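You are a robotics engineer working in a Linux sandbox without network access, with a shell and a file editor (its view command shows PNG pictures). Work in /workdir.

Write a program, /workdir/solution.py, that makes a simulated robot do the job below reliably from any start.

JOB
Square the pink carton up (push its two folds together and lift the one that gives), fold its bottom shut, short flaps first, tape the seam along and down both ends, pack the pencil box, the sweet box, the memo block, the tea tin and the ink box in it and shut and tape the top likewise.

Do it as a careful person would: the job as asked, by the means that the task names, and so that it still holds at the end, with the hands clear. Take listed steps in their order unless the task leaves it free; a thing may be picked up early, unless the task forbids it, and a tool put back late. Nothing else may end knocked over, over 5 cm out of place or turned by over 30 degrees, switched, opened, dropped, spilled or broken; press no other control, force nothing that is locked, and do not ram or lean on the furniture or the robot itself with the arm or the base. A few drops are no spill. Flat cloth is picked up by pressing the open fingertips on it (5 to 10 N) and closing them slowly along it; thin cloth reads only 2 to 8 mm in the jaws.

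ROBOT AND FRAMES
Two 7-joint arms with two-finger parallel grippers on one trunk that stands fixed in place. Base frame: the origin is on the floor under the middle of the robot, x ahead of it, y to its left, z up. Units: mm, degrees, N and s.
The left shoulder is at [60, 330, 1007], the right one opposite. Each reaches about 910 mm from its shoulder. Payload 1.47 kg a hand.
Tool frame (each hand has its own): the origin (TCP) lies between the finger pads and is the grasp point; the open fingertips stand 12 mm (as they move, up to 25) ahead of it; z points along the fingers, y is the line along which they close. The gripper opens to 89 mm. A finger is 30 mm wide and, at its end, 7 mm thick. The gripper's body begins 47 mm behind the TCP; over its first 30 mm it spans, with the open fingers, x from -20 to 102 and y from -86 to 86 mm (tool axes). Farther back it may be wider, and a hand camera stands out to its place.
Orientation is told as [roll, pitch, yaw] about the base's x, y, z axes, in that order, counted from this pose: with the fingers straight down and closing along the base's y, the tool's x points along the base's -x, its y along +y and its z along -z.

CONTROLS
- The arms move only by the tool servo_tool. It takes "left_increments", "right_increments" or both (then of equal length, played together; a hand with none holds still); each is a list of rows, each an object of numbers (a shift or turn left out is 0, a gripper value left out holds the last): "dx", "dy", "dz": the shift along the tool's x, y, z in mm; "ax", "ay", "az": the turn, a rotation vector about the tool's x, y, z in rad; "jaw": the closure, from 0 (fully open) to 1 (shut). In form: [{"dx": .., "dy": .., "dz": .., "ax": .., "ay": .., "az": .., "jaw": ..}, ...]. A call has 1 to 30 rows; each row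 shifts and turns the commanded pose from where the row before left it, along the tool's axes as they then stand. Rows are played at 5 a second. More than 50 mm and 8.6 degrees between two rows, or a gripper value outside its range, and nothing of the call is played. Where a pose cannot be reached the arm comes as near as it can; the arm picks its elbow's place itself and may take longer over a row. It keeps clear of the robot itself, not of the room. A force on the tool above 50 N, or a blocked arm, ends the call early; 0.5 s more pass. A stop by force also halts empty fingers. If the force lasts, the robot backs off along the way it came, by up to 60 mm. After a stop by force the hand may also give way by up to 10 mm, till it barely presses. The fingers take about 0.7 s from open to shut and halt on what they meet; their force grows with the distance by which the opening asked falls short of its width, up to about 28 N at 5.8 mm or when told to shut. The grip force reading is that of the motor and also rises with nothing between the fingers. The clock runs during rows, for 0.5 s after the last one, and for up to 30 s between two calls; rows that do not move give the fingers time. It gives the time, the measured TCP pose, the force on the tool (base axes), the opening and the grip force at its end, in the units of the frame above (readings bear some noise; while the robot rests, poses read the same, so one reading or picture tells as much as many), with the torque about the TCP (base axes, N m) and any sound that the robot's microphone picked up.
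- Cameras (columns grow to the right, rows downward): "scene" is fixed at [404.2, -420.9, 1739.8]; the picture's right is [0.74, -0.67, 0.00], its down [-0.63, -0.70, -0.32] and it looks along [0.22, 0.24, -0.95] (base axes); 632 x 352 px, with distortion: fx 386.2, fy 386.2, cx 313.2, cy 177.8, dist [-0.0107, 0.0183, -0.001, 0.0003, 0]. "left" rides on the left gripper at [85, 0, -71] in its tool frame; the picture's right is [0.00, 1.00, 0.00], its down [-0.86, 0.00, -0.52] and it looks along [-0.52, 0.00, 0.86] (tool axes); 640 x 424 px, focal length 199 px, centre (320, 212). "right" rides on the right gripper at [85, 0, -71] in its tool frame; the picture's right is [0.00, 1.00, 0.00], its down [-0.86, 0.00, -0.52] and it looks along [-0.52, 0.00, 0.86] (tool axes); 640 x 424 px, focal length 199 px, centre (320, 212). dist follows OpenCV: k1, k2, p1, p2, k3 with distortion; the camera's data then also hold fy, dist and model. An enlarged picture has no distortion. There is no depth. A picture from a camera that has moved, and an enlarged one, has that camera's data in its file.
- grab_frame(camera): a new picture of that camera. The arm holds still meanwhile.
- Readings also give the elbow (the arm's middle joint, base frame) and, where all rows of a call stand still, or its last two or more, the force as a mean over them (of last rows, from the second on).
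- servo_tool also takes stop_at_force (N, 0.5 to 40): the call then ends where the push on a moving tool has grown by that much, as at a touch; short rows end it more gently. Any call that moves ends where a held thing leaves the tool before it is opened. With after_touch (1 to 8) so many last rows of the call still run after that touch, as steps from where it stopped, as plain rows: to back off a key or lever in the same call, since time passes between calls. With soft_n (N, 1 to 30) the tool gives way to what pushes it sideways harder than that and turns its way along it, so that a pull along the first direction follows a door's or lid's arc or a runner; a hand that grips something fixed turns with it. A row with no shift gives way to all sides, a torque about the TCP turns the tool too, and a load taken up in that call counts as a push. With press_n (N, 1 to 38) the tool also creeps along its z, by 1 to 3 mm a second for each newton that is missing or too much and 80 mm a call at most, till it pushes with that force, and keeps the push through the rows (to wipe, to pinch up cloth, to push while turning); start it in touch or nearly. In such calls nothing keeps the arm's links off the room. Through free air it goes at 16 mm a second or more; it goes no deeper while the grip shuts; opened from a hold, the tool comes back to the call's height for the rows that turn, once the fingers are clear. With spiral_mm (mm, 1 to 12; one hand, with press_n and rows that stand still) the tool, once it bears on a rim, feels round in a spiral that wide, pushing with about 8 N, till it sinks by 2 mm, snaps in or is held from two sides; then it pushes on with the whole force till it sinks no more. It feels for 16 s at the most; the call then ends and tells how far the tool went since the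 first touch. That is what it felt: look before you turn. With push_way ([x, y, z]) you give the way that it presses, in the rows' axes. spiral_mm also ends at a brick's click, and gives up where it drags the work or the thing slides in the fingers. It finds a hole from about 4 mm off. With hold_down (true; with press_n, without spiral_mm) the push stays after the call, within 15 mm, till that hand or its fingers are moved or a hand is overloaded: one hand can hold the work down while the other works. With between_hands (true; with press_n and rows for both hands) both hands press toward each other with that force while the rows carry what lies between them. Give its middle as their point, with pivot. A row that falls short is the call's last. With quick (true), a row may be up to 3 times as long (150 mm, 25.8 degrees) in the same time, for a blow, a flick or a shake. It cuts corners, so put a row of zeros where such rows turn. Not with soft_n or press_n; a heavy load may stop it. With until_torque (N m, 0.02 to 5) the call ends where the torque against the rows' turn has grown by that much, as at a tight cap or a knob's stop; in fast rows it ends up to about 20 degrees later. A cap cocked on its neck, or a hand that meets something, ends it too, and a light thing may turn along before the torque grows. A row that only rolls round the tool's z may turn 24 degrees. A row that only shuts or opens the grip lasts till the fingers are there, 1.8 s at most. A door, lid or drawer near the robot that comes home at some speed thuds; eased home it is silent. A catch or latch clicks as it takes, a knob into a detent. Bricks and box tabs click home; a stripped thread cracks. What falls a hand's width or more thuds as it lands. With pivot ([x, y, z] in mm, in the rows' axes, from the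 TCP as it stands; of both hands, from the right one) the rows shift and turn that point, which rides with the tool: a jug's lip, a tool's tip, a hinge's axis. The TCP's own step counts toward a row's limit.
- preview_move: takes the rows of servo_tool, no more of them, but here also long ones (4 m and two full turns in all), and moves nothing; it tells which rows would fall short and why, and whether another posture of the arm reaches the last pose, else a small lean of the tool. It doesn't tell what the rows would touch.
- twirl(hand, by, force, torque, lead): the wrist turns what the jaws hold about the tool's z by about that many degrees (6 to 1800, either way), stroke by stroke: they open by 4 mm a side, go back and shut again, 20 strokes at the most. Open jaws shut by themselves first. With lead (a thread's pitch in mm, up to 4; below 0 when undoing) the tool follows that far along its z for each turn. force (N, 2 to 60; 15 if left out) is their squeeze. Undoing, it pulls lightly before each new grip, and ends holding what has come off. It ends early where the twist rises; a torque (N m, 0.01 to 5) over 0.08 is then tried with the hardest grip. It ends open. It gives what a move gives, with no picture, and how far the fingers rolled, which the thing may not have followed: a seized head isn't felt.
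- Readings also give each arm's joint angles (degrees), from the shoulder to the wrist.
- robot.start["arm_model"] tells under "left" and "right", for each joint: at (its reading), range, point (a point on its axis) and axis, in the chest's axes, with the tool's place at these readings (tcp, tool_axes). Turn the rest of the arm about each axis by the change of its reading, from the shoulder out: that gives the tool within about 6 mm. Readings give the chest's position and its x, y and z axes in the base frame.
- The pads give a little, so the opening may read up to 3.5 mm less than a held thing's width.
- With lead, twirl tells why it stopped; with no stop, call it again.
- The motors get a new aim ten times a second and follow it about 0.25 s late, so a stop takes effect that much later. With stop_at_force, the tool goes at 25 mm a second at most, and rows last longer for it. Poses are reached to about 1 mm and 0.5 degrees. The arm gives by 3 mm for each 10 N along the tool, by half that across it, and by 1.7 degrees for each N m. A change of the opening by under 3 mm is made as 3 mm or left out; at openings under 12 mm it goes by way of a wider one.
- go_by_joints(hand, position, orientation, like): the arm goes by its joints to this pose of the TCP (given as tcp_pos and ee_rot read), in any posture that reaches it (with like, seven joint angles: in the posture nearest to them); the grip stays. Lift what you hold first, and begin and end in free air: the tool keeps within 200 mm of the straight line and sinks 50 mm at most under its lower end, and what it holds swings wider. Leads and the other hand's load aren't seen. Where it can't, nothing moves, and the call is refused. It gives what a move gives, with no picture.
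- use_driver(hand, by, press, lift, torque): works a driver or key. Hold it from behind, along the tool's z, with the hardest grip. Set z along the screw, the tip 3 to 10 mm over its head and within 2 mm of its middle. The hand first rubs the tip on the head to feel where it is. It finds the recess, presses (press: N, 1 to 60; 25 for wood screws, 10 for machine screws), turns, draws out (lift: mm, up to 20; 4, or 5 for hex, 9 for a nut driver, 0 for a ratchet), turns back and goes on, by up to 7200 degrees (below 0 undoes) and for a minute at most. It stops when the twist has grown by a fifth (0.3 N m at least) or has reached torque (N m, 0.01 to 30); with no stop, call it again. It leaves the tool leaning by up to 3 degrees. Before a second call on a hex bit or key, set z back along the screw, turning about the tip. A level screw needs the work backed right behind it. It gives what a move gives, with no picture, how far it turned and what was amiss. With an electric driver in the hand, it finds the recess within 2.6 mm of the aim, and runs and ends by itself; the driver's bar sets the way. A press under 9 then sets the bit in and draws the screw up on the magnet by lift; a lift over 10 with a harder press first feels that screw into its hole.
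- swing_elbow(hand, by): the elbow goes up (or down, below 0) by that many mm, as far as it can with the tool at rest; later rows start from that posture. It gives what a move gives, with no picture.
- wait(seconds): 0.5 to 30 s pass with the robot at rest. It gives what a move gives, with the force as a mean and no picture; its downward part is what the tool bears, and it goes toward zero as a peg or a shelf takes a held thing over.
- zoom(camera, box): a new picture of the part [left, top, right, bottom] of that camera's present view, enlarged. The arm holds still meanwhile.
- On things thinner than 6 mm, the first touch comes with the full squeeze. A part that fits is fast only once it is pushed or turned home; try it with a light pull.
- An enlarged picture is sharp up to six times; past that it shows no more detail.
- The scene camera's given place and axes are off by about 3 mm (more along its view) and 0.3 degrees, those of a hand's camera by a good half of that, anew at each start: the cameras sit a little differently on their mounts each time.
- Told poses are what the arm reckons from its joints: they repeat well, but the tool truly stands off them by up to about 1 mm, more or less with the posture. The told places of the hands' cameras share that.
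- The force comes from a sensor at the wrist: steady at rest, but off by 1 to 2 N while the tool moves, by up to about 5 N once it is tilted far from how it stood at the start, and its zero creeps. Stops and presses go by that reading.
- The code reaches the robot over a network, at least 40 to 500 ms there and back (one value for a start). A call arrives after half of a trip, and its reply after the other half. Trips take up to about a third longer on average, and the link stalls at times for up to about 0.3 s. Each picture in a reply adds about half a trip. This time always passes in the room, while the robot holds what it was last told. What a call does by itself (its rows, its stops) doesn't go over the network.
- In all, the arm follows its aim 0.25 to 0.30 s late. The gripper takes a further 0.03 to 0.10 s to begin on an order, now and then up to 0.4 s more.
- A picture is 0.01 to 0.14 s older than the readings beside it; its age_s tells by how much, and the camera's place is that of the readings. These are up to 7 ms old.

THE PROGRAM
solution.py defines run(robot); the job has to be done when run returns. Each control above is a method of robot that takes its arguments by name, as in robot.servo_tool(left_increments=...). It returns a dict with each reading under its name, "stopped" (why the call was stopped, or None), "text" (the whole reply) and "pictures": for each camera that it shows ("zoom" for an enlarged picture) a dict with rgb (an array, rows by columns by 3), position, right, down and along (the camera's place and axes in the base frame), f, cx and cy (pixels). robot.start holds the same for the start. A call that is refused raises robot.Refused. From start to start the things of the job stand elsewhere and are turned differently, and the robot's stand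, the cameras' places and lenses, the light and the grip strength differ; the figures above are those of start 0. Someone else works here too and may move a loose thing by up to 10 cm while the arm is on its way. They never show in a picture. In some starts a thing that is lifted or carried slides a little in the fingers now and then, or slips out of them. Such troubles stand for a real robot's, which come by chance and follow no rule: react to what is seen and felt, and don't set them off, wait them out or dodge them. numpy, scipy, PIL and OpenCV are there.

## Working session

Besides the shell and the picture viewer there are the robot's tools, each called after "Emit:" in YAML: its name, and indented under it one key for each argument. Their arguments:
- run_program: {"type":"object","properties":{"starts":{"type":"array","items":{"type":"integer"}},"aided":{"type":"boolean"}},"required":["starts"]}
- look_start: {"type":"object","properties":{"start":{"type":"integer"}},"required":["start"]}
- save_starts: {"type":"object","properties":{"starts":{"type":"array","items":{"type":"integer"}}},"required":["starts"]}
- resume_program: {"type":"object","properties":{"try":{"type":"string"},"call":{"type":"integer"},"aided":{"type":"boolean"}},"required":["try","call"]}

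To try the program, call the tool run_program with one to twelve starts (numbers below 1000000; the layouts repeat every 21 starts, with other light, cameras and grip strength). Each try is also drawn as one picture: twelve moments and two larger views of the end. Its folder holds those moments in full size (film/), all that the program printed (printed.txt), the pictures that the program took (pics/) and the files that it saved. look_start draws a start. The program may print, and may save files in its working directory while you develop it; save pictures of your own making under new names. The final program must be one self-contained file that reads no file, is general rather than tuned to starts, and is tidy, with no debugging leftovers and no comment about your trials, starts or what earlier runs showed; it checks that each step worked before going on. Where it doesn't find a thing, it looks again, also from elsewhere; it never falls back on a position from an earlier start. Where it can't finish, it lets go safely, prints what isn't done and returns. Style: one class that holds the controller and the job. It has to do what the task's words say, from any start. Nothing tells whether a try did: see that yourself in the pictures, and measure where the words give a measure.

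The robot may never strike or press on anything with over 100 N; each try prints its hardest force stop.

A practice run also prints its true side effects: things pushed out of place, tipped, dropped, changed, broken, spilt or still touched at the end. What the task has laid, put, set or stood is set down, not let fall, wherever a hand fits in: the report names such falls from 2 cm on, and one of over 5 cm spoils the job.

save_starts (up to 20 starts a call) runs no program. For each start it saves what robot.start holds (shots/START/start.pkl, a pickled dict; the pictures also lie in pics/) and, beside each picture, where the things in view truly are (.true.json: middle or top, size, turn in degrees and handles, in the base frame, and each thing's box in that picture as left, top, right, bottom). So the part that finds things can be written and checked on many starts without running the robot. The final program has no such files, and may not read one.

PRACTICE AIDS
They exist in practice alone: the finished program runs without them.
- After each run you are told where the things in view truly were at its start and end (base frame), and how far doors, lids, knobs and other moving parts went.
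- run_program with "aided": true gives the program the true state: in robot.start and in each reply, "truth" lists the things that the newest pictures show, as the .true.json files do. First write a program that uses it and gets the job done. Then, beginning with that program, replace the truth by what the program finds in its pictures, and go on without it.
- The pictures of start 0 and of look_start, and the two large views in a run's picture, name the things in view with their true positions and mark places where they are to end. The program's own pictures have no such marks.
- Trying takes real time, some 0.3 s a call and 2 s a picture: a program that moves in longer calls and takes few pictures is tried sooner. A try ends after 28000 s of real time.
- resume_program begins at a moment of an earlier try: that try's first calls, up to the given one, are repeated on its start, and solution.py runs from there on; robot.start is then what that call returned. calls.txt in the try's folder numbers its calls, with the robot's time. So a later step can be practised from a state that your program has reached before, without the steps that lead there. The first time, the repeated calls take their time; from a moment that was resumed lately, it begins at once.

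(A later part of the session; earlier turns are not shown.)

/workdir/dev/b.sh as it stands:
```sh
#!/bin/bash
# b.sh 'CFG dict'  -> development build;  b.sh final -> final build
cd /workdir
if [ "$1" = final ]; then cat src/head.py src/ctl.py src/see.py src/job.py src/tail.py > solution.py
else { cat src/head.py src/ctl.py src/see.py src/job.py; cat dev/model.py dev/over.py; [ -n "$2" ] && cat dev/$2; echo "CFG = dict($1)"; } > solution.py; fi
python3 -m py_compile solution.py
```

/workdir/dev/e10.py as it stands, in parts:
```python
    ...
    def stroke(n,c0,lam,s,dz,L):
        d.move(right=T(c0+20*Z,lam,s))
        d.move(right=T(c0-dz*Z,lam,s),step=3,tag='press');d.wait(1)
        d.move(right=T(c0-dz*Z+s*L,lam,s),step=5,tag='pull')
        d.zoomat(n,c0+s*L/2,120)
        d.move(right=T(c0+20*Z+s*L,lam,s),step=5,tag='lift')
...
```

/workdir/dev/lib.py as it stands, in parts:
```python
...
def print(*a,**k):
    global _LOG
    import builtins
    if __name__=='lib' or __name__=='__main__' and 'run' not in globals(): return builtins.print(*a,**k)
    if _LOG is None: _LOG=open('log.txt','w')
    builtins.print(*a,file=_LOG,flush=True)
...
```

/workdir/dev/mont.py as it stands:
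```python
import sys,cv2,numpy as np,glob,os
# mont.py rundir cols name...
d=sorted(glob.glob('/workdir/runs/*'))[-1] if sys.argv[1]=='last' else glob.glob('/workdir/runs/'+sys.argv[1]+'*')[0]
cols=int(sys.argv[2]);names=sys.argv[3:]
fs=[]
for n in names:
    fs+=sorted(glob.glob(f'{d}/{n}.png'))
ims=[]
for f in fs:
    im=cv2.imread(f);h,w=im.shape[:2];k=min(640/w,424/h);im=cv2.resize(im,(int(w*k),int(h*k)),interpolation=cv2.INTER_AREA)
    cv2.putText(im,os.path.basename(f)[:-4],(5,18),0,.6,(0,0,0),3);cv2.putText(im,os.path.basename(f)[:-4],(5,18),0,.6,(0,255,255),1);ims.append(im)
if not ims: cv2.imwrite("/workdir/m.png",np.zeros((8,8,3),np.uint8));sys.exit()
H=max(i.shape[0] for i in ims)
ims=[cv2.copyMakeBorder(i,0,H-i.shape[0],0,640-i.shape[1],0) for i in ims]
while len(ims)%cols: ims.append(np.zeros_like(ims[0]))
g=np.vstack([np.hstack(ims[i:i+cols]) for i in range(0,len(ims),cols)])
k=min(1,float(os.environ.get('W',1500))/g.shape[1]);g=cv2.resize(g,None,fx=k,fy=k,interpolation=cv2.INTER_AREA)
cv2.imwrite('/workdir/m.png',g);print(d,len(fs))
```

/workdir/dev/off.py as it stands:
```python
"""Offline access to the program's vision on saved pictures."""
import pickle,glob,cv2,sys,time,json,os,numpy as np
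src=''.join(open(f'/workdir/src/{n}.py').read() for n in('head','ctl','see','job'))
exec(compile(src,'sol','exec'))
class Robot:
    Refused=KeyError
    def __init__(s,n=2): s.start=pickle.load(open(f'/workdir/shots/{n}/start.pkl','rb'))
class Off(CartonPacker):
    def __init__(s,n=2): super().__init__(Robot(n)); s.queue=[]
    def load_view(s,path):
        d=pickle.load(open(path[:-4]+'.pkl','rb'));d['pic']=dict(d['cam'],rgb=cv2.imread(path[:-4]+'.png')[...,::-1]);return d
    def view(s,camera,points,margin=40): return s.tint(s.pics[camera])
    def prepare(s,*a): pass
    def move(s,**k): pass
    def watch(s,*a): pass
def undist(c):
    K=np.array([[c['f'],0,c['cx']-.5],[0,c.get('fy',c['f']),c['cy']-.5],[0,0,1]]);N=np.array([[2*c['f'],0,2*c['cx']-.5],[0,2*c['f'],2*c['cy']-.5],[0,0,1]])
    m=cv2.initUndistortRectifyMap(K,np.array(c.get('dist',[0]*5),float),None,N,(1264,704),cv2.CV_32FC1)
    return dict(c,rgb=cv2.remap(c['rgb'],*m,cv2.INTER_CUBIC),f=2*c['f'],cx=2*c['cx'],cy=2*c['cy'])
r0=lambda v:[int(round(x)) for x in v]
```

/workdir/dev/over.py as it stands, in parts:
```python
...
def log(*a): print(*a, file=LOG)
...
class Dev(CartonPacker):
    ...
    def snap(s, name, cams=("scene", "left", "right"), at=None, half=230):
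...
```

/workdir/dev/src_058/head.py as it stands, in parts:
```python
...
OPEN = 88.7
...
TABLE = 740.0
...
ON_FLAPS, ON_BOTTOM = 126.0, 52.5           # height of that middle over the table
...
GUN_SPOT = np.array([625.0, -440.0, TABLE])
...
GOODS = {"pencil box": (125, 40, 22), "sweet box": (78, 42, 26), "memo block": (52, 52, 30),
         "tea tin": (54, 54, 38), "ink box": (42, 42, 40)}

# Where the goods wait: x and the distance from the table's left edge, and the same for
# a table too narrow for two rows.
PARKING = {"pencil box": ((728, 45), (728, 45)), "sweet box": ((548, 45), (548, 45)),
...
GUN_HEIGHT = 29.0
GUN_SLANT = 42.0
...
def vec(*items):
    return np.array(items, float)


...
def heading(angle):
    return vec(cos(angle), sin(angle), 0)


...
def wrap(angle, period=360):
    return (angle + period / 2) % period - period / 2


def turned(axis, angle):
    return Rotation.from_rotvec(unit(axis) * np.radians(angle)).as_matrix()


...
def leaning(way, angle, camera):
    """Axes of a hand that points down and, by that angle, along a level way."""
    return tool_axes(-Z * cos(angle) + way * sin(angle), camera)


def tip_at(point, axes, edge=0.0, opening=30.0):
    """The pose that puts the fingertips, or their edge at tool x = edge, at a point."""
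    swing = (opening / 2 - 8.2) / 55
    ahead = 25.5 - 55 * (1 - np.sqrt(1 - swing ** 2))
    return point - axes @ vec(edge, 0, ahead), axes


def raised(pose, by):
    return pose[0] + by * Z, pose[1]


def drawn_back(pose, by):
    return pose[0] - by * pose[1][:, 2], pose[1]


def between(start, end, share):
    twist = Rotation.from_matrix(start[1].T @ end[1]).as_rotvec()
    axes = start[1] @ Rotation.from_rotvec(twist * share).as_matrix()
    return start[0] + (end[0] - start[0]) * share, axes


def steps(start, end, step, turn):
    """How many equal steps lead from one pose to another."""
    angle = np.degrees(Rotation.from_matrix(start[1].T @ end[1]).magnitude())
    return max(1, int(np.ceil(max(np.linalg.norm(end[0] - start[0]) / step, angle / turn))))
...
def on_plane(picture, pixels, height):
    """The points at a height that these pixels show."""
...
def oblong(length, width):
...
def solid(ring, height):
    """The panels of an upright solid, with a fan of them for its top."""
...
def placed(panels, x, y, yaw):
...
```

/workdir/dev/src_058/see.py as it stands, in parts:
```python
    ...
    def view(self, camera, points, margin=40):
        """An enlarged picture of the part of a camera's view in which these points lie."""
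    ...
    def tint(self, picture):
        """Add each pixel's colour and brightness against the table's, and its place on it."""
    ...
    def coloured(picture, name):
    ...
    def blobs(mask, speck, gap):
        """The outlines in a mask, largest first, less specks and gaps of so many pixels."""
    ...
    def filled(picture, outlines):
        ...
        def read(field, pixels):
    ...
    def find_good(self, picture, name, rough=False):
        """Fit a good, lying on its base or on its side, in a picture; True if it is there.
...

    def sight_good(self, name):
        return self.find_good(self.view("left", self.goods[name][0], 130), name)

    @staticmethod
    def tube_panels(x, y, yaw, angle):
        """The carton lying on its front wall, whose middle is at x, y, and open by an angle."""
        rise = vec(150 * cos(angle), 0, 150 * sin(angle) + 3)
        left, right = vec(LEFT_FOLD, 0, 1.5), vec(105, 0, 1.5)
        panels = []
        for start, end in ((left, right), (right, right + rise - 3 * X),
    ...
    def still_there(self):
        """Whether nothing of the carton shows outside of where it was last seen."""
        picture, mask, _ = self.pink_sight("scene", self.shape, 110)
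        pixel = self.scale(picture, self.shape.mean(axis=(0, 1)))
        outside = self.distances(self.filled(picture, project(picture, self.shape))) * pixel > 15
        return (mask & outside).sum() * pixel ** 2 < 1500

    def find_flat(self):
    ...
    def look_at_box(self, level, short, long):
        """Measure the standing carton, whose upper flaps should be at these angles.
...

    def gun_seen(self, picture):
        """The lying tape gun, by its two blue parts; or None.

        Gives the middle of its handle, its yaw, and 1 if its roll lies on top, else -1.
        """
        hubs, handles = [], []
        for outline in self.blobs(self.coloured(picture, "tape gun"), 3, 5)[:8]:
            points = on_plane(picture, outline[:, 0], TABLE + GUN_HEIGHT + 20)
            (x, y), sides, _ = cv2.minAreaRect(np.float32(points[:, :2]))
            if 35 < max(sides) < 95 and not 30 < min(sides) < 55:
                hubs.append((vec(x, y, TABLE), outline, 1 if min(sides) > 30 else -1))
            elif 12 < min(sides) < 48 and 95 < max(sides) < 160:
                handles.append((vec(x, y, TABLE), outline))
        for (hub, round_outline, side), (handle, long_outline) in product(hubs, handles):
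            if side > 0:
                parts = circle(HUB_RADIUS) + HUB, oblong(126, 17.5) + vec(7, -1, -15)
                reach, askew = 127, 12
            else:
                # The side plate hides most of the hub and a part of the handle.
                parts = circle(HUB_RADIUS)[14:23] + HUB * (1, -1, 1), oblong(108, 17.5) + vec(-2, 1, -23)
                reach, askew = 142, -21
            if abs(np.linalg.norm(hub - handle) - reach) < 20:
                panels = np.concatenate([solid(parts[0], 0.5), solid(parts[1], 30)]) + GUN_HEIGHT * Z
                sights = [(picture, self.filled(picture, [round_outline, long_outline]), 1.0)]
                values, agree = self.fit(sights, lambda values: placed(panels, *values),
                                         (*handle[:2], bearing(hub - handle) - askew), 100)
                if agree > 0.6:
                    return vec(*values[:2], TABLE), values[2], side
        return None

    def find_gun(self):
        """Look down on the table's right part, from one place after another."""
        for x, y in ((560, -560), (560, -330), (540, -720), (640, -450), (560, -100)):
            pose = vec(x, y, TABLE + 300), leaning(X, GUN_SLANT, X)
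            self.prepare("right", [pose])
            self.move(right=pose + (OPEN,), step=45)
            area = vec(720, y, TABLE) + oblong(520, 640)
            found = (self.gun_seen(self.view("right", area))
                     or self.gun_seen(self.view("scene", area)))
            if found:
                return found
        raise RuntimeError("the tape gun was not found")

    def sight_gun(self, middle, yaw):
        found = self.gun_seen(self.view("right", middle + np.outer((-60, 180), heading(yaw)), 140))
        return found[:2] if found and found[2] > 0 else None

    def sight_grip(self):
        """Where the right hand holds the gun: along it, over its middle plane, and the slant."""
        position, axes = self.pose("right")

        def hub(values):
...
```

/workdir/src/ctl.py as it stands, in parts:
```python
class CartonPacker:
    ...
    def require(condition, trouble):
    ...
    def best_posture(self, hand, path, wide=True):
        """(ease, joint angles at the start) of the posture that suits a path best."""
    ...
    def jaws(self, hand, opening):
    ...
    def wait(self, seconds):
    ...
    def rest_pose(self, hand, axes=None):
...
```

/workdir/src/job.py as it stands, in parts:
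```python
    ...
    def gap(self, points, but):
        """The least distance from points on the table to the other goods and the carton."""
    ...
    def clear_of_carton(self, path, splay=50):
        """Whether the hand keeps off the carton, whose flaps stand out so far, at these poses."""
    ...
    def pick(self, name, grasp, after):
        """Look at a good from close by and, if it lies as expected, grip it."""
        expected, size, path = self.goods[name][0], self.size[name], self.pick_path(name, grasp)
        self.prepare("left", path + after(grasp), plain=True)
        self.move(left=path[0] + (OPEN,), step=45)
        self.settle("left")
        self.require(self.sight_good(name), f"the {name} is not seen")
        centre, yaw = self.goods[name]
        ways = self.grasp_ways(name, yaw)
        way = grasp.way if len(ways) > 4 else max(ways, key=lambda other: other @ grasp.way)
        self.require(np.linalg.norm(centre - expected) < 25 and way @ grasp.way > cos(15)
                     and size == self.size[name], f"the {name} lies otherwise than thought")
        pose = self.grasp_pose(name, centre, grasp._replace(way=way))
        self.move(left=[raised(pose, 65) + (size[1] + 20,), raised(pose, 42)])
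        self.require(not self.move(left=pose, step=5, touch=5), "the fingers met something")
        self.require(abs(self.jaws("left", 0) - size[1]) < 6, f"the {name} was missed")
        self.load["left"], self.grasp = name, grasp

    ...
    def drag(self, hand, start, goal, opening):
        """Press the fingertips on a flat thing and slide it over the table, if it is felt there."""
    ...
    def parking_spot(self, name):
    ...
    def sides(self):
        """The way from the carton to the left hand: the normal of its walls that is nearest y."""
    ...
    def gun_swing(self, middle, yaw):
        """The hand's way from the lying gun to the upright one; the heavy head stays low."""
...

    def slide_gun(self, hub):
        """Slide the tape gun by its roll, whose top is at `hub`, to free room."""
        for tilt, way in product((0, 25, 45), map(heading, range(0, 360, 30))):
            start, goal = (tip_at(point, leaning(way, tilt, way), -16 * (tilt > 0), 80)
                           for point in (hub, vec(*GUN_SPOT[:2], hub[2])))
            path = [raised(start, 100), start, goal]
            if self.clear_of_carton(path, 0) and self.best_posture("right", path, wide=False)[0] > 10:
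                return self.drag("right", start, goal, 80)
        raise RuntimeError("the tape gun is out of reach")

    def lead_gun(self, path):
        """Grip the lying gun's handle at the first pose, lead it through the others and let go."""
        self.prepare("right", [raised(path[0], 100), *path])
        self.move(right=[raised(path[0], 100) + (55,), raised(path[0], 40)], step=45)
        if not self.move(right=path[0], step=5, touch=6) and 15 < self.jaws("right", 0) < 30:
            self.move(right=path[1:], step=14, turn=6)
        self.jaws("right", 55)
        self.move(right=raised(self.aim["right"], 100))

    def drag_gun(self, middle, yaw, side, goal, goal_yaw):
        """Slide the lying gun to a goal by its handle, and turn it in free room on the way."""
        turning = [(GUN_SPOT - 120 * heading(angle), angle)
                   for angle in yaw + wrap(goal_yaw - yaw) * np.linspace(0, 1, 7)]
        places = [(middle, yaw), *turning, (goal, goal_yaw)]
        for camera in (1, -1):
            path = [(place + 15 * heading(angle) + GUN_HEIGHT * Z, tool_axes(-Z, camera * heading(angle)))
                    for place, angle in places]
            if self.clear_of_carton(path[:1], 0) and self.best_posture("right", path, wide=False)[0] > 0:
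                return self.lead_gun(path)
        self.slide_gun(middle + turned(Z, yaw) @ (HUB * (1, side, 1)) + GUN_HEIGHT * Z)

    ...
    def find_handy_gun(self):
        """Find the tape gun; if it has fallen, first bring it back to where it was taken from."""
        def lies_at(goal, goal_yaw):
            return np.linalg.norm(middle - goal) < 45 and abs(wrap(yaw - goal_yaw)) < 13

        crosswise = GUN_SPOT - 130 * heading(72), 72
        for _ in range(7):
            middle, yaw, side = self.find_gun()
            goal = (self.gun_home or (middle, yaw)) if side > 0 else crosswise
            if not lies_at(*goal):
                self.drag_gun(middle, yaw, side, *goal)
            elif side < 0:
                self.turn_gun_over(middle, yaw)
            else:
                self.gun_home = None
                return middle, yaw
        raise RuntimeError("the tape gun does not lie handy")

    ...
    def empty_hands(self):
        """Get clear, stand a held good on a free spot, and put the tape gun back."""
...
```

View /workdir/m.png

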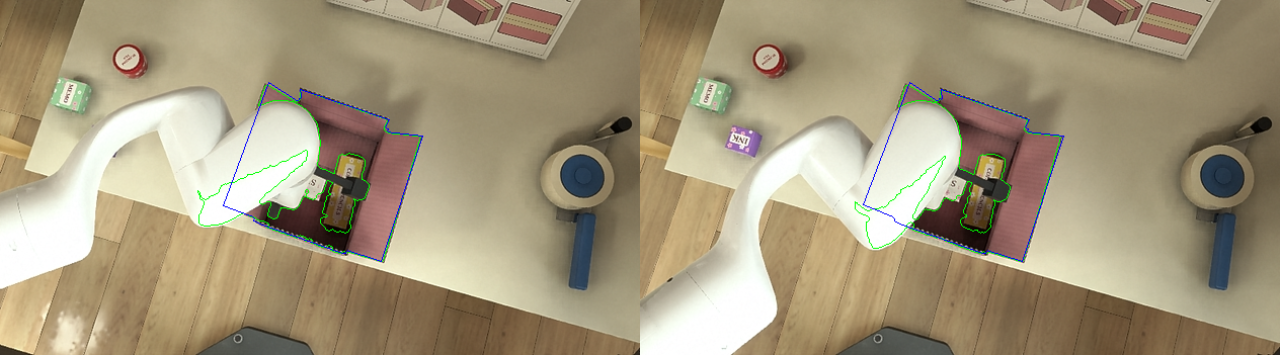

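```bash
cd /workdir; python3 - <<'E'
p='src/see.py'; s=open(p).read()
s=s.replace('''        return (mask & outside).sum() * pixel ** 2 < 1500
''','''        return (mask & outside & ~picture["glare"]).sum() * pixel ** 2 < 1500
''')
s=s.replace('''    def sight_good(self, name):
        return self.find_good(self.view("left", self.goods[name][0], 130), name)
''','''    def sight_good(self, name):
        """Look at a good from close by; False if it is clearly not there.

        A pale good hardly shows in a bleached picture; the view from above then stands.
        """
        picture = self.view("left", self.goods[name][0], 130)
        faint = name in PALE_GOODS and (picture["rgb"].min(axis=2) > 245).mean() > 0.1
        return self.find_good(picture, name, rough=faint) or faint
''')
a=s.index('    def gun_seen(self'); b=s.index('        for (hub, round_outline, side)')
s=s[:a]+'''    def gun_parts(self, picture):
        """The blue patches that may be the gun's hub, with its side, and its handle, with its yaw."""
        hubs, handles = [], []
        for outline in self.blobs(self.coloured(picture, "tape gun"), 3, 5)[:8]:
            points = on_plane(picture, outline[:, 0], TABLE + GUN_HEIGHT + 20)
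            (x, y), sides, yaw = cv2.minAreaRect(np.float32(points[:, :2]))
            if 35 < max(sides) < 95 and not 30 < min(sides) < 55:
                hubs.append((vec(x, y, TABLE), outline, 1 if min(sides) > 30 else -1))
            elif 12 < min(sides) < 48 and 95 < max(sides) < 160:
                handles.append((vec(x, y, TABLE), outline, yaw + 90 * (sides[0] < sides[1])))
        return hubs, handles

    def gun_seen(self, picture):
        """The lying tape gun, by its two blue parts; or None.

        Gives the middle of its handle, its yaw, and 1 if its roll lies on top, else -1.
        """
'''+s[b:]
s=s.replace("for (hub, round_outline, side), (handle, long_outline) in product(hubs, handles):","for (hub, round_outline, side), (handle, long_outline, _) in product(*self.gun_parts(picture)):")
a=s.index('    def find_gun(self'); b=s.index('    def sight_gun(')
s=s[:a]+'''    def find_gun(self):
        """Look down on the table's right part, from one place after another.

        A gun that stands on its edge only shows its handle; its side is then given as 0.
        """
        handles = []
        for x, y in ((560, -560), (560, -330), (540, -720), (640, -450), (560, -100)):
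            pose = vec(x, y, TABLE + 300), leaning(X, GUN_SLANT, X)
            self.prepare("right", [pose])
            self.move(right=pose + (OPEN,), step=45)
            for camera in ("right", "scene"):
                picture = self.view(camera, vec(720, y, TABLE) + oblong(520, 640))
                if found := self.gun_seen(picture):
                    return found
                handles += [handle for handle in self.gun_parts(picture)[1] if 470 < handle[0][0] < 900]
        self.require(handles, "the tape gun was not found")
        middle, _, yaw = min(handles, key=lambda handle: sum(
            np.linalg.norm(handle[0] - other[0]) for other in handles))
        return middle, wrap(yaw, 180), 0

'''+s[b:]
open(p,'w').write(s)

p='src/head.py'; s=open(p).read()
s=s.replace('''"ink box": (42, 42, 40)}

''','''"ink box": (42, 42, 40)}
PALE_GOODS = ("sweet box", "memo block")

''',1)
open(p,'w').write(s)

p='src/job.py'; s=open(p).read()
s=s.replace('''self.require(self.sight_good(name), f"the {name} is not seen")''','''self.require(self.sight_good(name) or self.attempt > 2, f"the {name} is not seen")''')
a=s.index('    def slide_gun(self'); b=s.index('    def lead_gun(')
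s=s[:a]+'''    def stroke(self, points, opening):
        """The right hand's poses with its fingertips at these points, in a lean that suits; or None."""
        for tilt, way in product((0, 25, 45), map(heading, range(0, 360, 30))):
            poses = [tip_at(point, leaning(way, tilt, way), -16 * (tilt > 0), opening) for point in points]
            path = [raised(poses[0], 100), *poses]
            if self.clear_of_carton(path, 0) and self.best_posture("right", path, wide=False)[0] > 10:
                return poses
        return None

    def slide_gun(self, hub):
        """Slide the tape gun by its roll, whose top is at `hub`, to free room."""
        poses = self.stroke([hub, vec(*GUN_SPOT[:2], hub[2])], 80)
        self.require(poses, "the tape gun is out of reach")
        self.drag("right", *poses, 80)

    def tip_gun_over(self, middle, yaw):
        """Push the roll of a gun that stands on its edge; toward its side plate, if there is room."""
        roll = middle + 120 * heading(yaw) + 88 * Z
        for way in (heading(yaw - 90), heading(yaw + 90)):
            landing = roll + 80 * way
            if 540 < landing[0] < 800 and self.gap(np.array([roll, landing]), None) > 30:
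                if poses := self.stroke([roll - 70 * way, roll + 45 * way], 0):
                    self.prepare("right", [raised(poses[0], 100), *poses])
                    self.move(right=raised(poses[0], 100) + (0,), step=45)
                    if not self.move(right=poses[0], step=5, touch=5):
                        self.move(right=poses[1], step=5, touch=10)
                    self.move(right=raised(self.aim["right"], 100))
                    return

'''+s[b:]
s=s.replace('''        for _ in range(7):
            middle, yaw, side = self.find_gun()
            goal = (self.gun_home or (middle, yaw)) if side > 0 else crosswise
            if not lies_at(*goal):
''','''        for count in range(8):
            middle, yaw, side = self.find_gun()
            goal = (self.gun_home or (middle, yaw)) if side > 0 else crosswise
            if side == 0:
                # The head may be at either end of the handle.
                self.tip_gun_over(middle, yaw + 180 * count)
            elif not lies_at(*goal):
''')
open(p,'w').write(s)
E
cat > /tmp/v.py <<'E'
exec(open('/workdir/dev/off.py').read())
s=Off(2); s.table_edge=395
for f in sorted(glob.glob('/workdir/runs/059_start51/v0[45]*find_gun*.png'))[:11]:
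    d=s.load_view(f); p=s.tint(d['pic']); hubs,handles=s.gun_parts(p)
    print(f[-20:],[(r0(h[0][:2]),h[2]) for h in hubs],[(r0(h[0][:2]),round(h[2])) for h in handles],s.gun_seen(p) is not None)
s.angle=90; s.centre,s.yaw=vec(636,-45,TABLE),-16; s.goods={}
s.prepare=lambda *a,**k:None; s.move=lambda **k:print('move',r0(k['right'][0]),np.round(k['right'][1][:,2],2),np.round(k['right'][1][:,0],2))
for yaw in(-91,89): print(yaw); s.tip_gun_over(vec(715,-206,TABLE),yaw)
E
python3 /tmp/v.py; grep mount runs/059_start51/log.txt; grep -E "^18[678] " runs/059_start51/joints.txt
```

```text
/v044_find_gun_r.png [([772, -534], 1)] [([647, -572], 5)] True
/v048_find_gun_r.png [] [] False
/v049_find_gun_s.png [] [] False
/v050_find_gun_r.png [] [([710, -216], 98)] False
/v051_find_gun_s.png [] [] False
/v052_find_gun_r.png [] [] False
/v053_find_gun_s.png [] [] False
/v054_find_gun_r.png [] [([712, -220], 90)] False
/v055_find_gun_s.png [] [] False
/v056_find_gun_r.png [] [([709, -212], 97)] False
/v057_find_gun_s.png [] [] False
-91
move [787, -327, 957] [ 0.42  0.   -0.91] [0.91 0.   0.42]
move [787, -327, 857] [ 0.42  0.   -0.91] [0.91 0.   0.42]
move [672, -325, 857] [ 0.42  0.   -0.91] [0.91 0.   0.42]
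move [446, -122, 1127] [ 0.  0. -1.] [-1.  0. -0.]
89
  mount [-0.1  -0.35  0.45 -0.11 -0.12  0.09]
  mount [ 1.2   1.41  1.47  0.02 -0.03 -0.04]
186 take_gun:1560 [24, 17, 10, 114, 21, 15, -33] [-57, 49, 40, 110, 22, -6, -65] [592, -33, 943] [682, -569, 775]
188 take_gun:1565 [24, 17, 10, 114, 20, 16, -33] [-31, 24, 9, 93, 46, 72, 63] [593, -32, 947] [648, -410, 982]
```

```bash
cd /workdir; cat > dev/s4.py <<'E'

def slip(row):
    def setup(d):
        d.table_edge = 395; d.angle = 90; d.centre, d.yaw = vec(636, -48, TABLE), -18
        d.mount["left"], d.mount["right"] = vec(-0.1, -0.35, 0.45, -0.11, -0.12, 0.09), vec(1.2, 1.41, 1.47, 0.02, -0.03, -0.04)
        d.goods = {name: (d.parking_spot(name), 0.0) for name in GOODS}
        d.gun_home = vec(642, -572, TABLE), 5.0
        way, rows, last = d.gun_swing(*d.gun_home), [], d.aim["right"]
        for goal in way:
            n = steps(last, goal, 22, 7); rows += [between(last, goal, k / n) for k in range(1, n + 1)]; last = goal
        log("rows", len(rows), r0(rows[row][0]))
        d.move(right=rows[:row] + [rows[row] + (40,)], step=23, turn=7.5); d.wait(2)
        d.snap("fell", at=vec(680, -350, 780), half=300); log(d.truth["blue tape gun"])
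        d.empty_hands()
        d.look_at_box(ON_FLAPS, 90, 53)
    return setup
E
dev/b.sh '**{"from":7}, to=7, call=186, setup=slip(24)' s4.py
```

```text
(no output)
```

Emit:
resume_program:
  try: "059_start51"
  call: 186
  aided: true

```text
start 51: the program ran to its end; ended at 734 s after 173 calls; force stops 0; side effects: none; picture: runs/060_start51/film.png
truly, at the start (base frame, mm): pink carton middle [627.0, -196.0, 742.0], turned -75.0 degrees; pencil box middle [848.0, 58.0, 751.0], turned -33.0 degrees; pink carton inside top [584.0, -207.0, 818.0], turned -75.0 degrees; sweet box middle [638.0, 163.0, 753.0], turned -138.0 degrees; memo block middle [808.0, -51.0, 755.0], turned -20.0 degrees; tea tin middle [554.0, 32.0, 759.0], turned -11.0 degrees; ink box middle [630.0, 25.0, 760.0], turned -75.0 degrees; pink carton left bottom flap middle [537.0, -189.0, 748.0], turned to 0.0 degrees (shut 90.0, open 0.0); pink carton front bottom flap middle [542.0, -219.0, 742.0], turned to 0.0 degrees (shut 90.0, open 0.0); pink carton back bottom flap middle [580.0, -364.0, 751.0], turned to 0.0 degrees (shut 90.0, open 0.0); pink carton left wall middle [620.0, -167.0, 748.0], turned to 2.0 degrees (shut 90.0, open 0.0); pink carton back wall middle [666.0, -341.0, 751.0], turned to 178.0 degrees (shut 90.0, open 0.0)
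truly, at the end (base frame, mm): pink carton middle [613.0, -115.0, 866.0], turned -15.0 degrees; pencil box middle [729.0, 352.0, 751.0], turned -1.0 degrees; pink carton inside top [632.0, -41.0, 911.0], turned -15.0 degrees; tea tin middle [716.0, 268.0, 759.0], turned -19.0 degrees; blue tape gun middle [604.0, -276.0, 789.0], turned -141.0 degrees; pink carton back bottom flap middle [650.0, 2.0, 940.0], turned to 53.2 degrees (shut 90.0, open 0.0); pink carton front bottom flap middle [621.0, -86.0, 940.0], turned to 53.3 degrees (shut 90.0, open 0.0); pink carton back wall middle [658.0, 32.0, 866.0], turned to 92.6 degrees (shut 90.0, open 0.0); pink carton left bottom flap middle [568.0, -26.0, 907.0], turned to 99.7 degrees (shut 90.0, open 0.0); pink carton left wall middle [532.0, -15.0, 866.0], turned to 87.4 degrees (shut 90.0, open 0.0); pink carton front top flap middle [613.0, -115.0, 778.0], turned to 0.8 degrees (shut 90.0, open 0.0); pink carton right bottom flap middle [702.0, -58.0, 914.0], turned to 88.8 degrees (shut 90.0, open 0.0); pink carton right wall middle [739.0, -69.0, 866.0], turned to 87.4 degrees (shut 90.0, open 0.0); pink carton back top flap middle [658.0, 31.0, 778.0], turned to 0.7 degrees (shut 90.0, open 0.0); pink carton left top flap middle [532.0, -15.0, 782.0], turned to -0.0 degrees (shut 90.0, open 0.0); pink carton right top flap middle [739.0, -69.0, 782.0], turned to 0.0 degrees (shut 90.0, open 0.0)
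truly, parts that move: pink carton left bottom flap turns from 90 (shut) to 0 (open) degrees: 0 at the start, 0 to 167.8 on the way, 99.7 at the end; pink carton front bottom flap turns from 90 (shut) to 0 (open) degrees: 0 at the start, 0 to 90.3 on the way, 53.3 at the end; pink carton back bottom flap turns from 90 (shut) to 0 (open) degrees: 0 at the start, 0 to 90.3 on the way, 53.2 at the end; pink carton left wall turns from 90 (shut) to 0 (open) degrees: 2 at the start, 2 to 135 on the way, 87.4 at the end; pink carton back wall turns from 90 (shut) to 0 (open) degrees: 178 at the start, 45 to 178 on the way, 92.6 at the end; pink carton back top flap turns from 90 (shut) to 0 (open) degrees: 0 at the start, -0.1 to 0.8 on the way, 0.7 at the end; pink carton left top flap turns from 90 (shut) to 0 (open) degrees: 0 at the start, 0 to 0 on the way, -0 at the end; pink carton front top flap turns from 90 (shut) to 0 (open) degrees: 0 at the start, 0 to 1 on the way, 0.8 at the end
CRASHED RuntimeError('the tape gun does not lie handy')
```

```bash
cd /workdir; grep -v "None None" runs/060_start51/log.txt | grep -vE "find_gun:|prepare:" | cut -c1-170 | head -40; python3 dev/mont.py 060 3 '01fell_z' '01fell_r' 'v004_find_gun_r' 'v005_find_gun_s' 'v014_find_gun_r' 'v015_find_gun_s'
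```

```text
rows 26 [648, -407, 980]
190 t445 setup:2088 R L[-1, 1, 14] R[0, -1, 0] w63/40
191 t448 setup:2088 w L[-1, 1, 14] R[0, -1, 0] w63/40
  > 01fell front[619, -117, 866] yaw-13 tilt90 in[636, -42, 911] tube88 B[l100 r90 f90 b90] T[l0 f1 b-0] 
{'name': 'blue tape gun', 'centre': [735.0, -295.0, 789.0], 'size': [307.0, 125.0, 58.0], 'yaw': -90.0, 'tilt': 90, 'foot_top_z': [676.0, 903.0], 'handles': [[735.0, -201
196 t452 let_go:1115 L L[1, 0, 4] R[0, -1, 0] w76/40
197 t453 back_off:1859 L L[1, 0, 0] R[0, -1, 0] w76/40
198 t455 back_off:1859 L L[0, 0, 0] R[0, -1, 0] w76/40
199 t458 back_off:1859 L L[1, -1, -1] R[0, -1, 0] w76/40
200 t459 let_go:1115 R L[1, 0, -1] R[0, -1, 0] w76/52
201 t461 back_off:1859 R L[1, 0, -1] R[0, -1, 0] w76/52
202 t463 back_off:1859 R L[1, 0, -1] R[0, -1, 0] w76/52
203 t465 back_off:1859 R L[1, 0, -1] R[0, -1, 0] w76/52
219 t489 tip_gun_over:1530 R L[0, 0, 0] R[1, 0, -1] w76/0
220 t494 tip_gun_over:1531 R L[1, 0, 0] R[1, -1, 0] w76/0
221 t500 tip_gun_over:1532 R L[1, 0, 0] R[2, 0, 0] w76/0
222 t501 tip_gun_over:1533 R L[1, 0, 0] R[1, -1, -1] w76/0
242 t537 tip_gun_over:1530 R L[1, 0, 0] R[0, 0, 0] w76/0
243 t542 tip_gun_over:1531 R L[1, 0, 0] R[0, -1, 0] w76/0
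244 t548 tip_gun_over:1532 R L[1, 0, 0] R[1, -2, 0] w76/0
245 t549 tip_gun_over:1533 R L[1, 0, -1] R[0, 0, 0] w76/0
280 t602 tip_gun_over:1530 R L[1, 0, 0] R[0, -1, 0] w76/0
281 t608 tip_gun_over:1531 R L[1, 0, 0] R[0, -1, -1] w76/0
282 t613 tip_gun_over:1532 R L[1, 0, 0] R[-1, 0, 0] w76/0
283 t614 tip_gun_over:1533 R L[1, 0, 0] R[0, -1, -1] w76/0
318 t661 tip_gun_over:1530 R L[1, 0, 0] R[0, -1, -1] w76/0
319 t666 tip_gun_over:1531 R L[1, 0, 0] R[0, -1, 0] w76/0
320 t672 tip_gun_over:1532 R L[1, 0, 0] R[0, -1, 0] w76/0
321 t674 tip_gun_over:1533 R L[1, 0, -1] R[0, -1, 0] w76/0
356 t722 tip_gun_over:1530 R L[1, 0, 0] R[0, -1, 0] w76/0
357 t726 tip_gun_over:1531 R L[1, 0, 0] R[0, -1, 0] w76/0
358 t733 tip_gun_over:1532 R L[1, 0, 0] R[1, -2, 1] w76/0
359 t734 tip_gun_over:1533 R L[1, 0, 0] R[0, -1, 0] w76/0
Traceback (most recent call last):
  File "solution.py", line 2071, in run
    if "setup" in CFG: CFG["setup"](d)
                       ~~~~~~~~~~~~^^^
  File "solution.py", line 2090, in setup
    d.empty_hands()
    ~~~~~~~~~~~~~^^
/workdir/runs/060_start51 6
```

View /workdir/m.png

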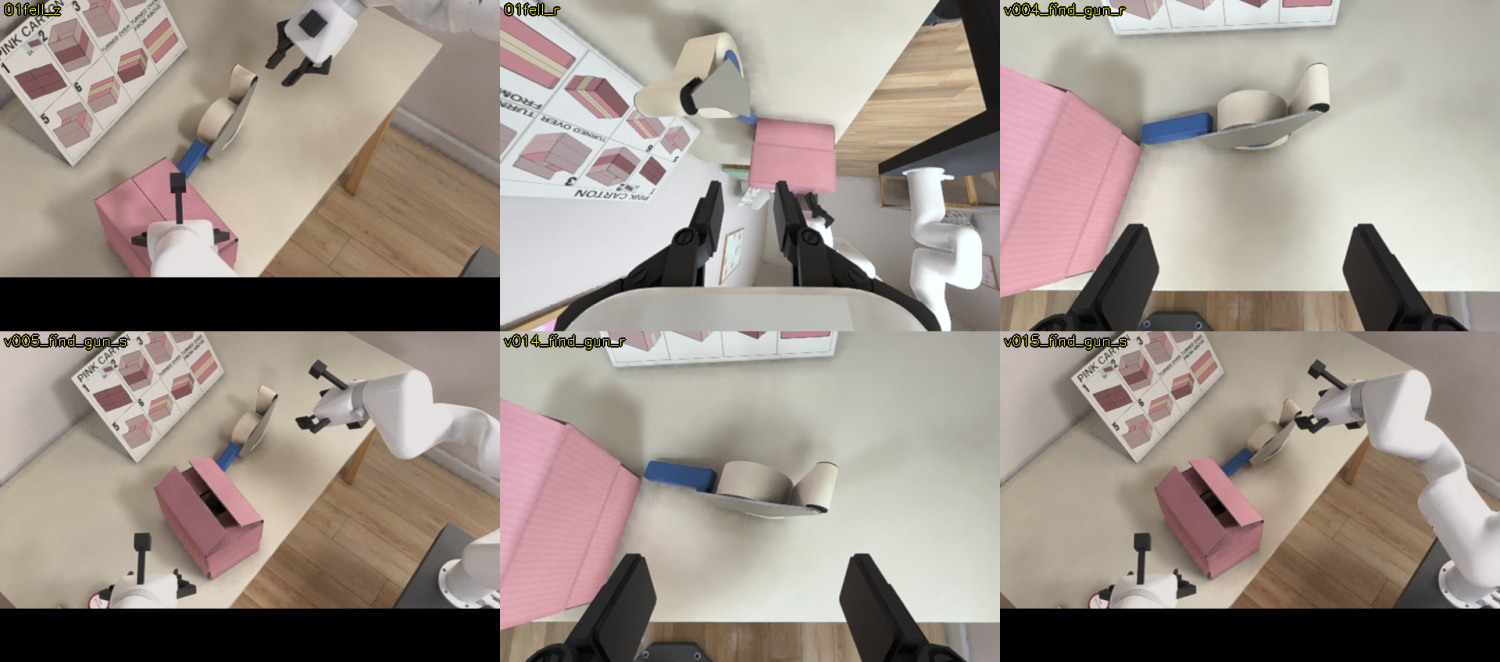

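```bash
cd /workdir; python3 - <<'E'
p='src/see.py'; s=open(p).read()
s=s.replace('''        """The blue patches that may be the gun's hub, with its side, and its handle, with its yaw."""''','''        """The blue patches that may be the gun's hub, with its side, and its handle, with its yaw."""''')
a=s.index('    def find_gun(self'); b=s.index('    def sight_gun(')
s=s[:a]+'''    def standing_gun(self, pictures):
        """A tape gun that stands on its edge, by its handle, which rises toward the head; or None."""
        handles = [(picture, *handle) for picture in pictures for handle in self.gun_parts(picture)[1]]
        sights = [(picture, self.filled(picture, [outline]), 1.0) for picture, _, outline, _ in handles]
        frame = turned(Y, -21) @ turned(X, -90)
        panels = solid(oblong(126, 17.5) + vec(7, -1, -15), 30) @ frame.T + 32 * Z
        fits = [self.fit(sights, lambda values: placed(panels, *values), (*middle[:2], yaw + turn), 100)
                for _, middle, _, yaw in handles[:2] for turn in (0, 180)]
        values, agree = max(fits, key=lambda fit: fit[1], default=(None, 0))
        return (vec(*values[:2], TABLE), values[2], 0) if agree > 0.5 else None

    def find_gun(self):
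        """Look down on the table's right part, from one place after another.

        Gives the middle of the gun's handle, its yaw, and its side: 0 if it stands on its edge.
        """
        pictures = []
        for x, y in ((560, -560), (560, -330), (540, -720), (640, -450), (560, -100)):
            pose = vec(x, y, TABLE + 300), leaning(X, GUN_SLANT, X)
            self.prepare("right", [pose])
            self.move(right=pose + (OPEN,), step=45)
            for camera in ("right", "scene"):
                pictures.append(self.view(camera, vec(720, y, TABLE) + oblong(520, 640)))
                if found := self.gun_seen(pictures[-1]):
                    return found
        found = self.standing_gun(pictures[::2])
        self.require(found, "the tape gun was not found")
        return found

'''+s[b:]
open(p,'w').write(s)
E
cat > /tmp/v.py <<'E'
exec(open('/workdir/dev/off.py').read())
class T(Off):
    def fit(s,*a):
        g=super().fit(*a); s.ag.append(round(g[1],2)); return g
s=T(2); s.table_edge=395
for run,skip in(('059_start51',1),('060_start51',0)):
  fs=sorted(glob.glob(f'/workdir/runs/{run}/v*find_gun_r.png'))[skip:]
  for k in range(0,len(fs) if skip==0 else 10,5):
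    ds=[s.load_view(f) for f in fs[k:k+5]]; ps=[s.tint(d['pic']) for d in ds]; s.ag=[]
    got=s.standing_gun(ps); t=ds[3]['truth']['blue tape gun']
    print(run,k,[len(s.gun_parts(p)[1]) for p in ps],s.ag,got and (r0(got[0][:2]-t['handles'][0][:2]),round(wrap(got[1]-t['yaw']),1), round((got[0]+131*heading(got[1])-t['handles'][0])@heading(t['yaw']+90),1)),t['handles'][0],t['yaw'])
E
python3 /tmp/v.py
```

```text
059_start51 0 [0, 1, 0, 1, 1] [np.float64(0.25), np.float64(0.86), np.float64(0.39), np.float64(0.86)] ([-1, 1], np.float64(-0.9), np.float64(-3.1)) [715.0, -206.0, 772.0] -91.0
059_start51 5 [0, 1, 0, 1, 1] [np.float64(0.28), np.float64(0.89), np.float64(0.39), np.float64(0.9)] ([-1, 2], np.float64(-0.6), np.float64(-2.4)) [715.0, -206.0, 772.0] -91.0
060_start51 0 [0, 1, 0, 1, 1] [np.float64(0.37), np.float64(0.81), np.float64(0.34), np.float64(0.83)] ([-2, 2], np.float64(0.2), np.float64(-1.5)) [735.0, -201.0, 772.0] -90.0
060_start51 5 [0, 1, 0, 1, 1] [np.float64(0.38), np.float64(0.92), np.float64(0.37), np.float64(0.92)] ([-1, 2], np.float64(-0.1), np.float64(-1.2)) [711.0, -211.0, 772.0] -106.0
060_start51 10 [0, 1, 0, 0, 1] [np.float64(0.37), np.float64(0.92), np.float64(0.42), np.float64(0.92)] ([0, 2], np.float64(0.1), np.float64(-1.4)) [683.0, -202.0, 772.0] -134.0
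060_start51 15 [0, 1, 0, 0, 1] [np.float64(0.44), np.float64(0.95), np.float64(0.44), np.float64(0.95)] ([0, 2], np.float64(0.1), np.float64(-1.4)) [683.0, -202.0, 772.0] -134.0
060_start51 20 [0, 1, 0, 1, 1] [np.float64(0.35), np.float64(0.98), np.float64(0.35), np.float64(0.98)] ([-1, 1], np.float64(-0.2), np.float64(-1.5)) [709.0, -223.0, 772.0] -112.0
060_start51 25 [0, 1, 0, 1, 1] [np.float64(0.37), np.float64(0.99), np.float64(0.37), np.float64(0.99)] ([-1, 1], np.float64(-0.3), np.float64(-2.1)) [709.0, -223.0, 772.0] -112.0
060_start51 30 [0, 1, 0, 1, 1] [np.float64(0.31), np.float64(0.85), np.float64(0.32), np.float64(0.85)] ([-1, 2], np.float64(0.0), np.float64(-2.5)) [690.0, -222.0, 772.0] -130.0
060_start51 35 [0, 1, 0, 1, 1] [np.float64(0.32), np.float64(0.88), np.float64(0.37), np.float64(0.89)] ([-1, 2], np.float64(-0.0), np.float64(-1.8)) [690.0, -222.0, 772.0] -130.0
```

```bash
cd /workdir; python3 - <<'E'
p='src/job.py'; s=open(p).read()
a=s.index('    def stroke(self'); b=s.index('    def drag_gun(')
s=s[:a]+'''    def slide_gun(self, hub):
        """Slide the tape gun by its roll, whose top is at `hub`, to free room."""
        for tilt, way in product((0, 25, 45), map(heading, range(0, 360, 30))):
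            start, goal = (tip_at(point, leaning(way, tilt, way), -16 * (tilt > 0), 80)
                           for point in (hub, vec(*GUN_SPOT[:2], hub[2])))
            path = [raised(start, 100), start, goal]
            if self.clear_of_carton(path, 0) and self.best_posture("right", path, wide=False)[0] > 10:
                return self.drag("right", start, goal, 80)
        raise RuntimeError("the tape gun is out of reach")

    def lead_gun(self, path, width=22):
        """Grip a part of the gun, so wide, at the first pose, lead it through the others and let go."""
        self.prepare("right", [raised(path[0], 100), *path], plain=True)
        self.move(right=[raised(path[0], 100) + (width + 33,), raised(path[0], 50)], step=45)
        if not self.move(right=path[0], step=5, touch=6) and abs(self.jaws("right", 0) - width) < 8:
            self.move(right=path[1:], step=14, turn=6)
        self.jaws("right", width + 33)
        clear = drawn_back(self.aim["right"], 60)
        self.move(right=[clear, raised(clear, 50)], step=15)

    def lay_gun_down(self, middle, yaw):
        """Grip the roll of a gun that stands on its edge, and tip it onto its plate in free room."""
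        along, way = heading(yaw), heading(yaw - 90)
        turns = [turned(along, angle) for angle in (0, 25, 50)]
        paths = [[(middle + 131 * along + 88 * Z, axes)]
                 + [(GUN_SPOT - 30 * way + turn @ (88 * Z - 27 * way), turn @ axes) for turn in turns]
                 for axes in (leaning(along, lean, -along) for lean in (0, 20, 35))]
        self.lead_gun(max(paths, key=lambda path: self.best_posture("right", path, wide=False)[0]), 55)

'''+s[b:]
s=s.replace('''        for count in range(8):
            middle, yaw, side = self.find_gun()''','''        for _ in range(8):
            middle, yaw, side = self.find_gun()''')
s=s.replace('''                # The head may be at either end of the handle.
                self.tip_gun_over(middle, yaw + 180 * count)
''','''                self.lay_gun_down(middle, yaw)
''')
open(p,'w').write(s)
E
cat > /tmp/v.py <<'E'
exec(open('/workdir/dev/off.py').read())
s=Off(2)
def lead(path,w): 
    aside=s.rest_pose('right',path[0][1]); e,j=s.best_posture('right',[aside,raised(path[0],100)]+path,wide=False); e2,_=s.best_posture('right',[aside,raised(path[0],100)]+path)
    print(r0(path[0][0]),'lean',round(np.degrees(np.arccos(-path[0][1][2,2]))),round(max(e,-999)),round(max(e2,-999)),j is not None and r0(j))
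s.lead_gun=lead
for m,y in(((735,-201),-90),((715,-206),-91),((683,-202),-134),((760,-230),-90),((650,-250),-60),((600,-600),90),((560,-450),0),((760,-450),180),((640,-560),45)):
    print(m,y,end=' '); s.lay_gun_down(vec(*m,TABLE),y)
E
python3 /tmp/v.py; dev/b.sh '**{"from":7}, to=7, call=186, setup=slip(24)' s4.py
```

```text
(735, -201) -90 [735, -332, 828] lean 35 59 59 [7, -26, 1, 128, -35, 85, -77]
(715, -206) -91 [713, -337, 828] lean 35 60 60 [7, -26, 1, 127, -34, 86, -76]
(683, -202) -134 [592, -296, 828] lean 35 63 63 [8, -7, -5, 106, -25, 106, -44]
(760, -230) -90 [760, -361, 828] lean 35 40 40 [7, -26, 1, 128, -35, 85, -77]
(650, -250) -60 [716, -363, 828] lean 20 32 46 [3, -35, -6, 132, -21, 73, -117]
(600, -600) 90 [600, -469, 828] lean 0 -117 -104 [-4, -25, -8, 120, -4, 84, 79]
(560, -450) 0 [691, -450, 828] lean 0 33 33 [-3, -25, -9, 120, -4, 84, 169]
(760, -450) 180 [629, -450, 828] lean 20 62 62 [2, -8, -12, 103, -5, 104, -11]
(640, -560) 45 [733, -467, 828] lean 35 62 62 [-17, -36, -14, 136, 27, 71, 98]
```

```bash
cd /workdir; python3 - <<'E'
p='src/job.py'; s=open(p).read()
a=s.index('    def lay_gun_down(self'); b=s.index('    def drag_gun(')
s=s[:a]+'''    def lay_gun_down(self, middle, yaw):
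        """Grip the roll of a gun that stands on its edge, and tip it over in free room."""
        along = heading(yaw)
        for sense, lean in product((1, -1), (0, 20, 35)):
            axes, way = leaning(along, lean, -along), heading(yaw - 90 * sense)
            turns = [turned(along, sense * angle) for angle in (0, 25, 50)]
            path = [(middle + 131 * along + 88 * Z, axes)]
            path += [(GUN_SPOT - 30 * way + turn @ (88 * Z - 27 * way), turn @ axes) for turn in turns]
            if self.best_posture("right", [raised(path[0], 100), *path], wide=False)[0] > 10:
                return self.lead_gun(path, 55)
        raise RuntimeError("the tape gun is out of reach")

'''+s[b:]
open(p,'w').write(s)
E
python3 /tmp/v.py; dev/b.sh '**{"from":7}, to=7, call=186, setup=slip(24)' s4.py
```

```text
(735, -201) -90 [735, -332, 828] lean 0 29 39 [-1, -25, -10, 120, -4, 84, -100]
(715, -206) -91 [713, -337, 828] lean 0 30 40 [-1, -25, -10, 120, -4, 84, -99]
(683, -202) -134 [592, -296, 828] lean 0 28 57 [-3, -25, -9, 120, -4, 84, -57]
(760, -230) -90 [760, -361, 828] lean 20 16 36 [4, -27, -4, 124, -22, 83, -87]
(650, -250) -60 [716, -363, 828] lean 20 32 46 [3, -35, -6, 132, -21, 73, -117]
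(600, -600) 90 [600, -469, 828] lean 0 29 30 [-4, -25, -8, 120, -4, 84, 79]
(560, -450) 0 [691, -450, 828] lean 0 33 33 [-3, -25, -9, 120, -4, 84, 169]
(760, -450) 180 [629, -450, 828] lean 0 62 62 [-5, -25, -8, 120, -3, 84, -12]
(640, -560) 45 [733, -467, 828] lean 35 62 62 [-17, -36, -14, 136, 27, 71, 98]
```

Emit:
resume_program:
  try: "059_start51"
  call: 186
  aided: true

```text
start 51: the program ran to its end; ended at 764 s after 175 calls; force stops 0; side effects: none; picture: runs/061_start51/film.png
truly, at the start (base frame, mm): pink carton middle [627.0, -196.0, 742.0], turned -75.0 degrees; pencil box middle [848.0, 58.0, 751.0], turned -33.0 degrees; pink carton inside top [584.0, -207.0, 818.0], turned -75.0 degrees; sweet box middle [638.0, 163.0, 753.0], turned -138.0 degrees; memo block middle [808.0, -51.0, 755.0], turned -20.0 degrees; tea tin middle [554.0, 32.0, 759.0], turned -11.0 degrees; ink box middle [630.0, 25.0, 760.0], turned -75.0 degrees; pink carton left bottom flap middle [537.0, -189.0, 748.0], turned to 0.0 degrees (shut 90.0, open 0.0); pink carton front bottom flap middle [542.0, -219.0, 742.0], turned to 0.0 degrees (shut 90.0, open 0.0); pink carton back bottom flap middle [580.0, -364.0, 751.0], turned to 0.0 degrees (shut 90.0, open 0.0); pink carton left wall middle [620.0, -167.0, 748.0], turned to 2.0 degrees (shut 90.0, open 0.0); pink carton back wall middle [666.0, -341.0, 751.0], turned to 178.0 degrees (shut 90.0, open 0.0)
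truly, at the end (base frame, mm): pink carton middle [615.0, -119.0, 866.0], turned -17.0 degrees; pencil box middle [729.0, 352.0, 751.0], turned -1.0 degrees; pink carton inside top [638.0, -45.0, 911.0], turned -17.0 degrees; sweet box middle [548.0, 353.0, 753.0], turned -180.0 degrees; memo block middle [628.0, 352.0, 755.0], turned 0.0 degrees; tea tin middle [716.0, 268.0, 759.0], turned -19.0 degrees; ink box middle [562.0, 268.0, 760.0], turned -180.0 degrees; pink carton back bottom flap middle [649.0, -8.0, 917.0], turned to 90.3 degrees (shut 90.0, open 0.0); pink carton front bottom flap middle [626.0, -82.0, 917.0], turned to 90.3 degrees (shut 90.0, open 0.0); pink carton back wall middle [660.0, 28.0, 866.0], turned to 89.8 degrees (shut 90.0, open 0.0); pink carton left bottom flap middle [571.0, -24.0, 907.0], turned to 99.7 degrees (shut 90.0, open 0.0); pink carton right bottom flap middle [703.0, -66.0, 913.0], turned to 90.0 degrees (shut 90.0, open 0.0); pink carton left wall middle [536.0, -13.0, 866.0], turned to 90.2 degrees (shut 90.0, open 0.0); pink carton right wall middle [739.0, -77.0, 866.0], turned to 90.2 degrees (shut 90.0, open 0.0); pink carton front top flap middle [615.0, -118.0, 778.0], turned to 0.6 degrees (shut 90.0, open 0.0); pink carton back top flap middle [660.0, 28.0, 778.0], turned to 0.9 degrees (shut 90.0, open 0.0)
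truly, parts that move: pink carton left bottom flap turns from 90 (shut) to 0 (open) degrees: 0 at the start, 0 to 99.7 on the way, 99.7 at the end; pink carton front bottom flap turns from 90 (shut) to 0 (open) degrees: 0 at the start, 0 to 90.3 on the way, 90.3 at the end; pink carton back bottom flap turns from 90 (shut) to 0 (open) degrees: 0 at the start, 0 to 90.3 on the way, 90.3 at the end; pink carton left wall turns from 90 (shut) to 0 (open) degrees: 2 at the start, 2 to 90.9 on the way, 90.2 at the end; pink carton back wall turns from 90 (shut) to 0 (open) degrees: 178 at the start, 89.1 to 178 on the way, 89.8 at the end; pink carton right bottom flap turns from 90 (shut) to 0 (open) degrees: 90.1 at the start, 88.4 to 90.1 on the way, 90 at the end; pink carton right wall turns from 90 (shut) to 0 (open) degrees: 90.8 at the start, 88.3 to 90.9 on the way, 90.2 at the end; pink carton left top flap turns from 90 (shut) to 0 (open) degrees: 0 at the start, 0 to 0 on the way, -0 at the end
Attempt 1 to tape the bottom failed: a held thing slipped out
```

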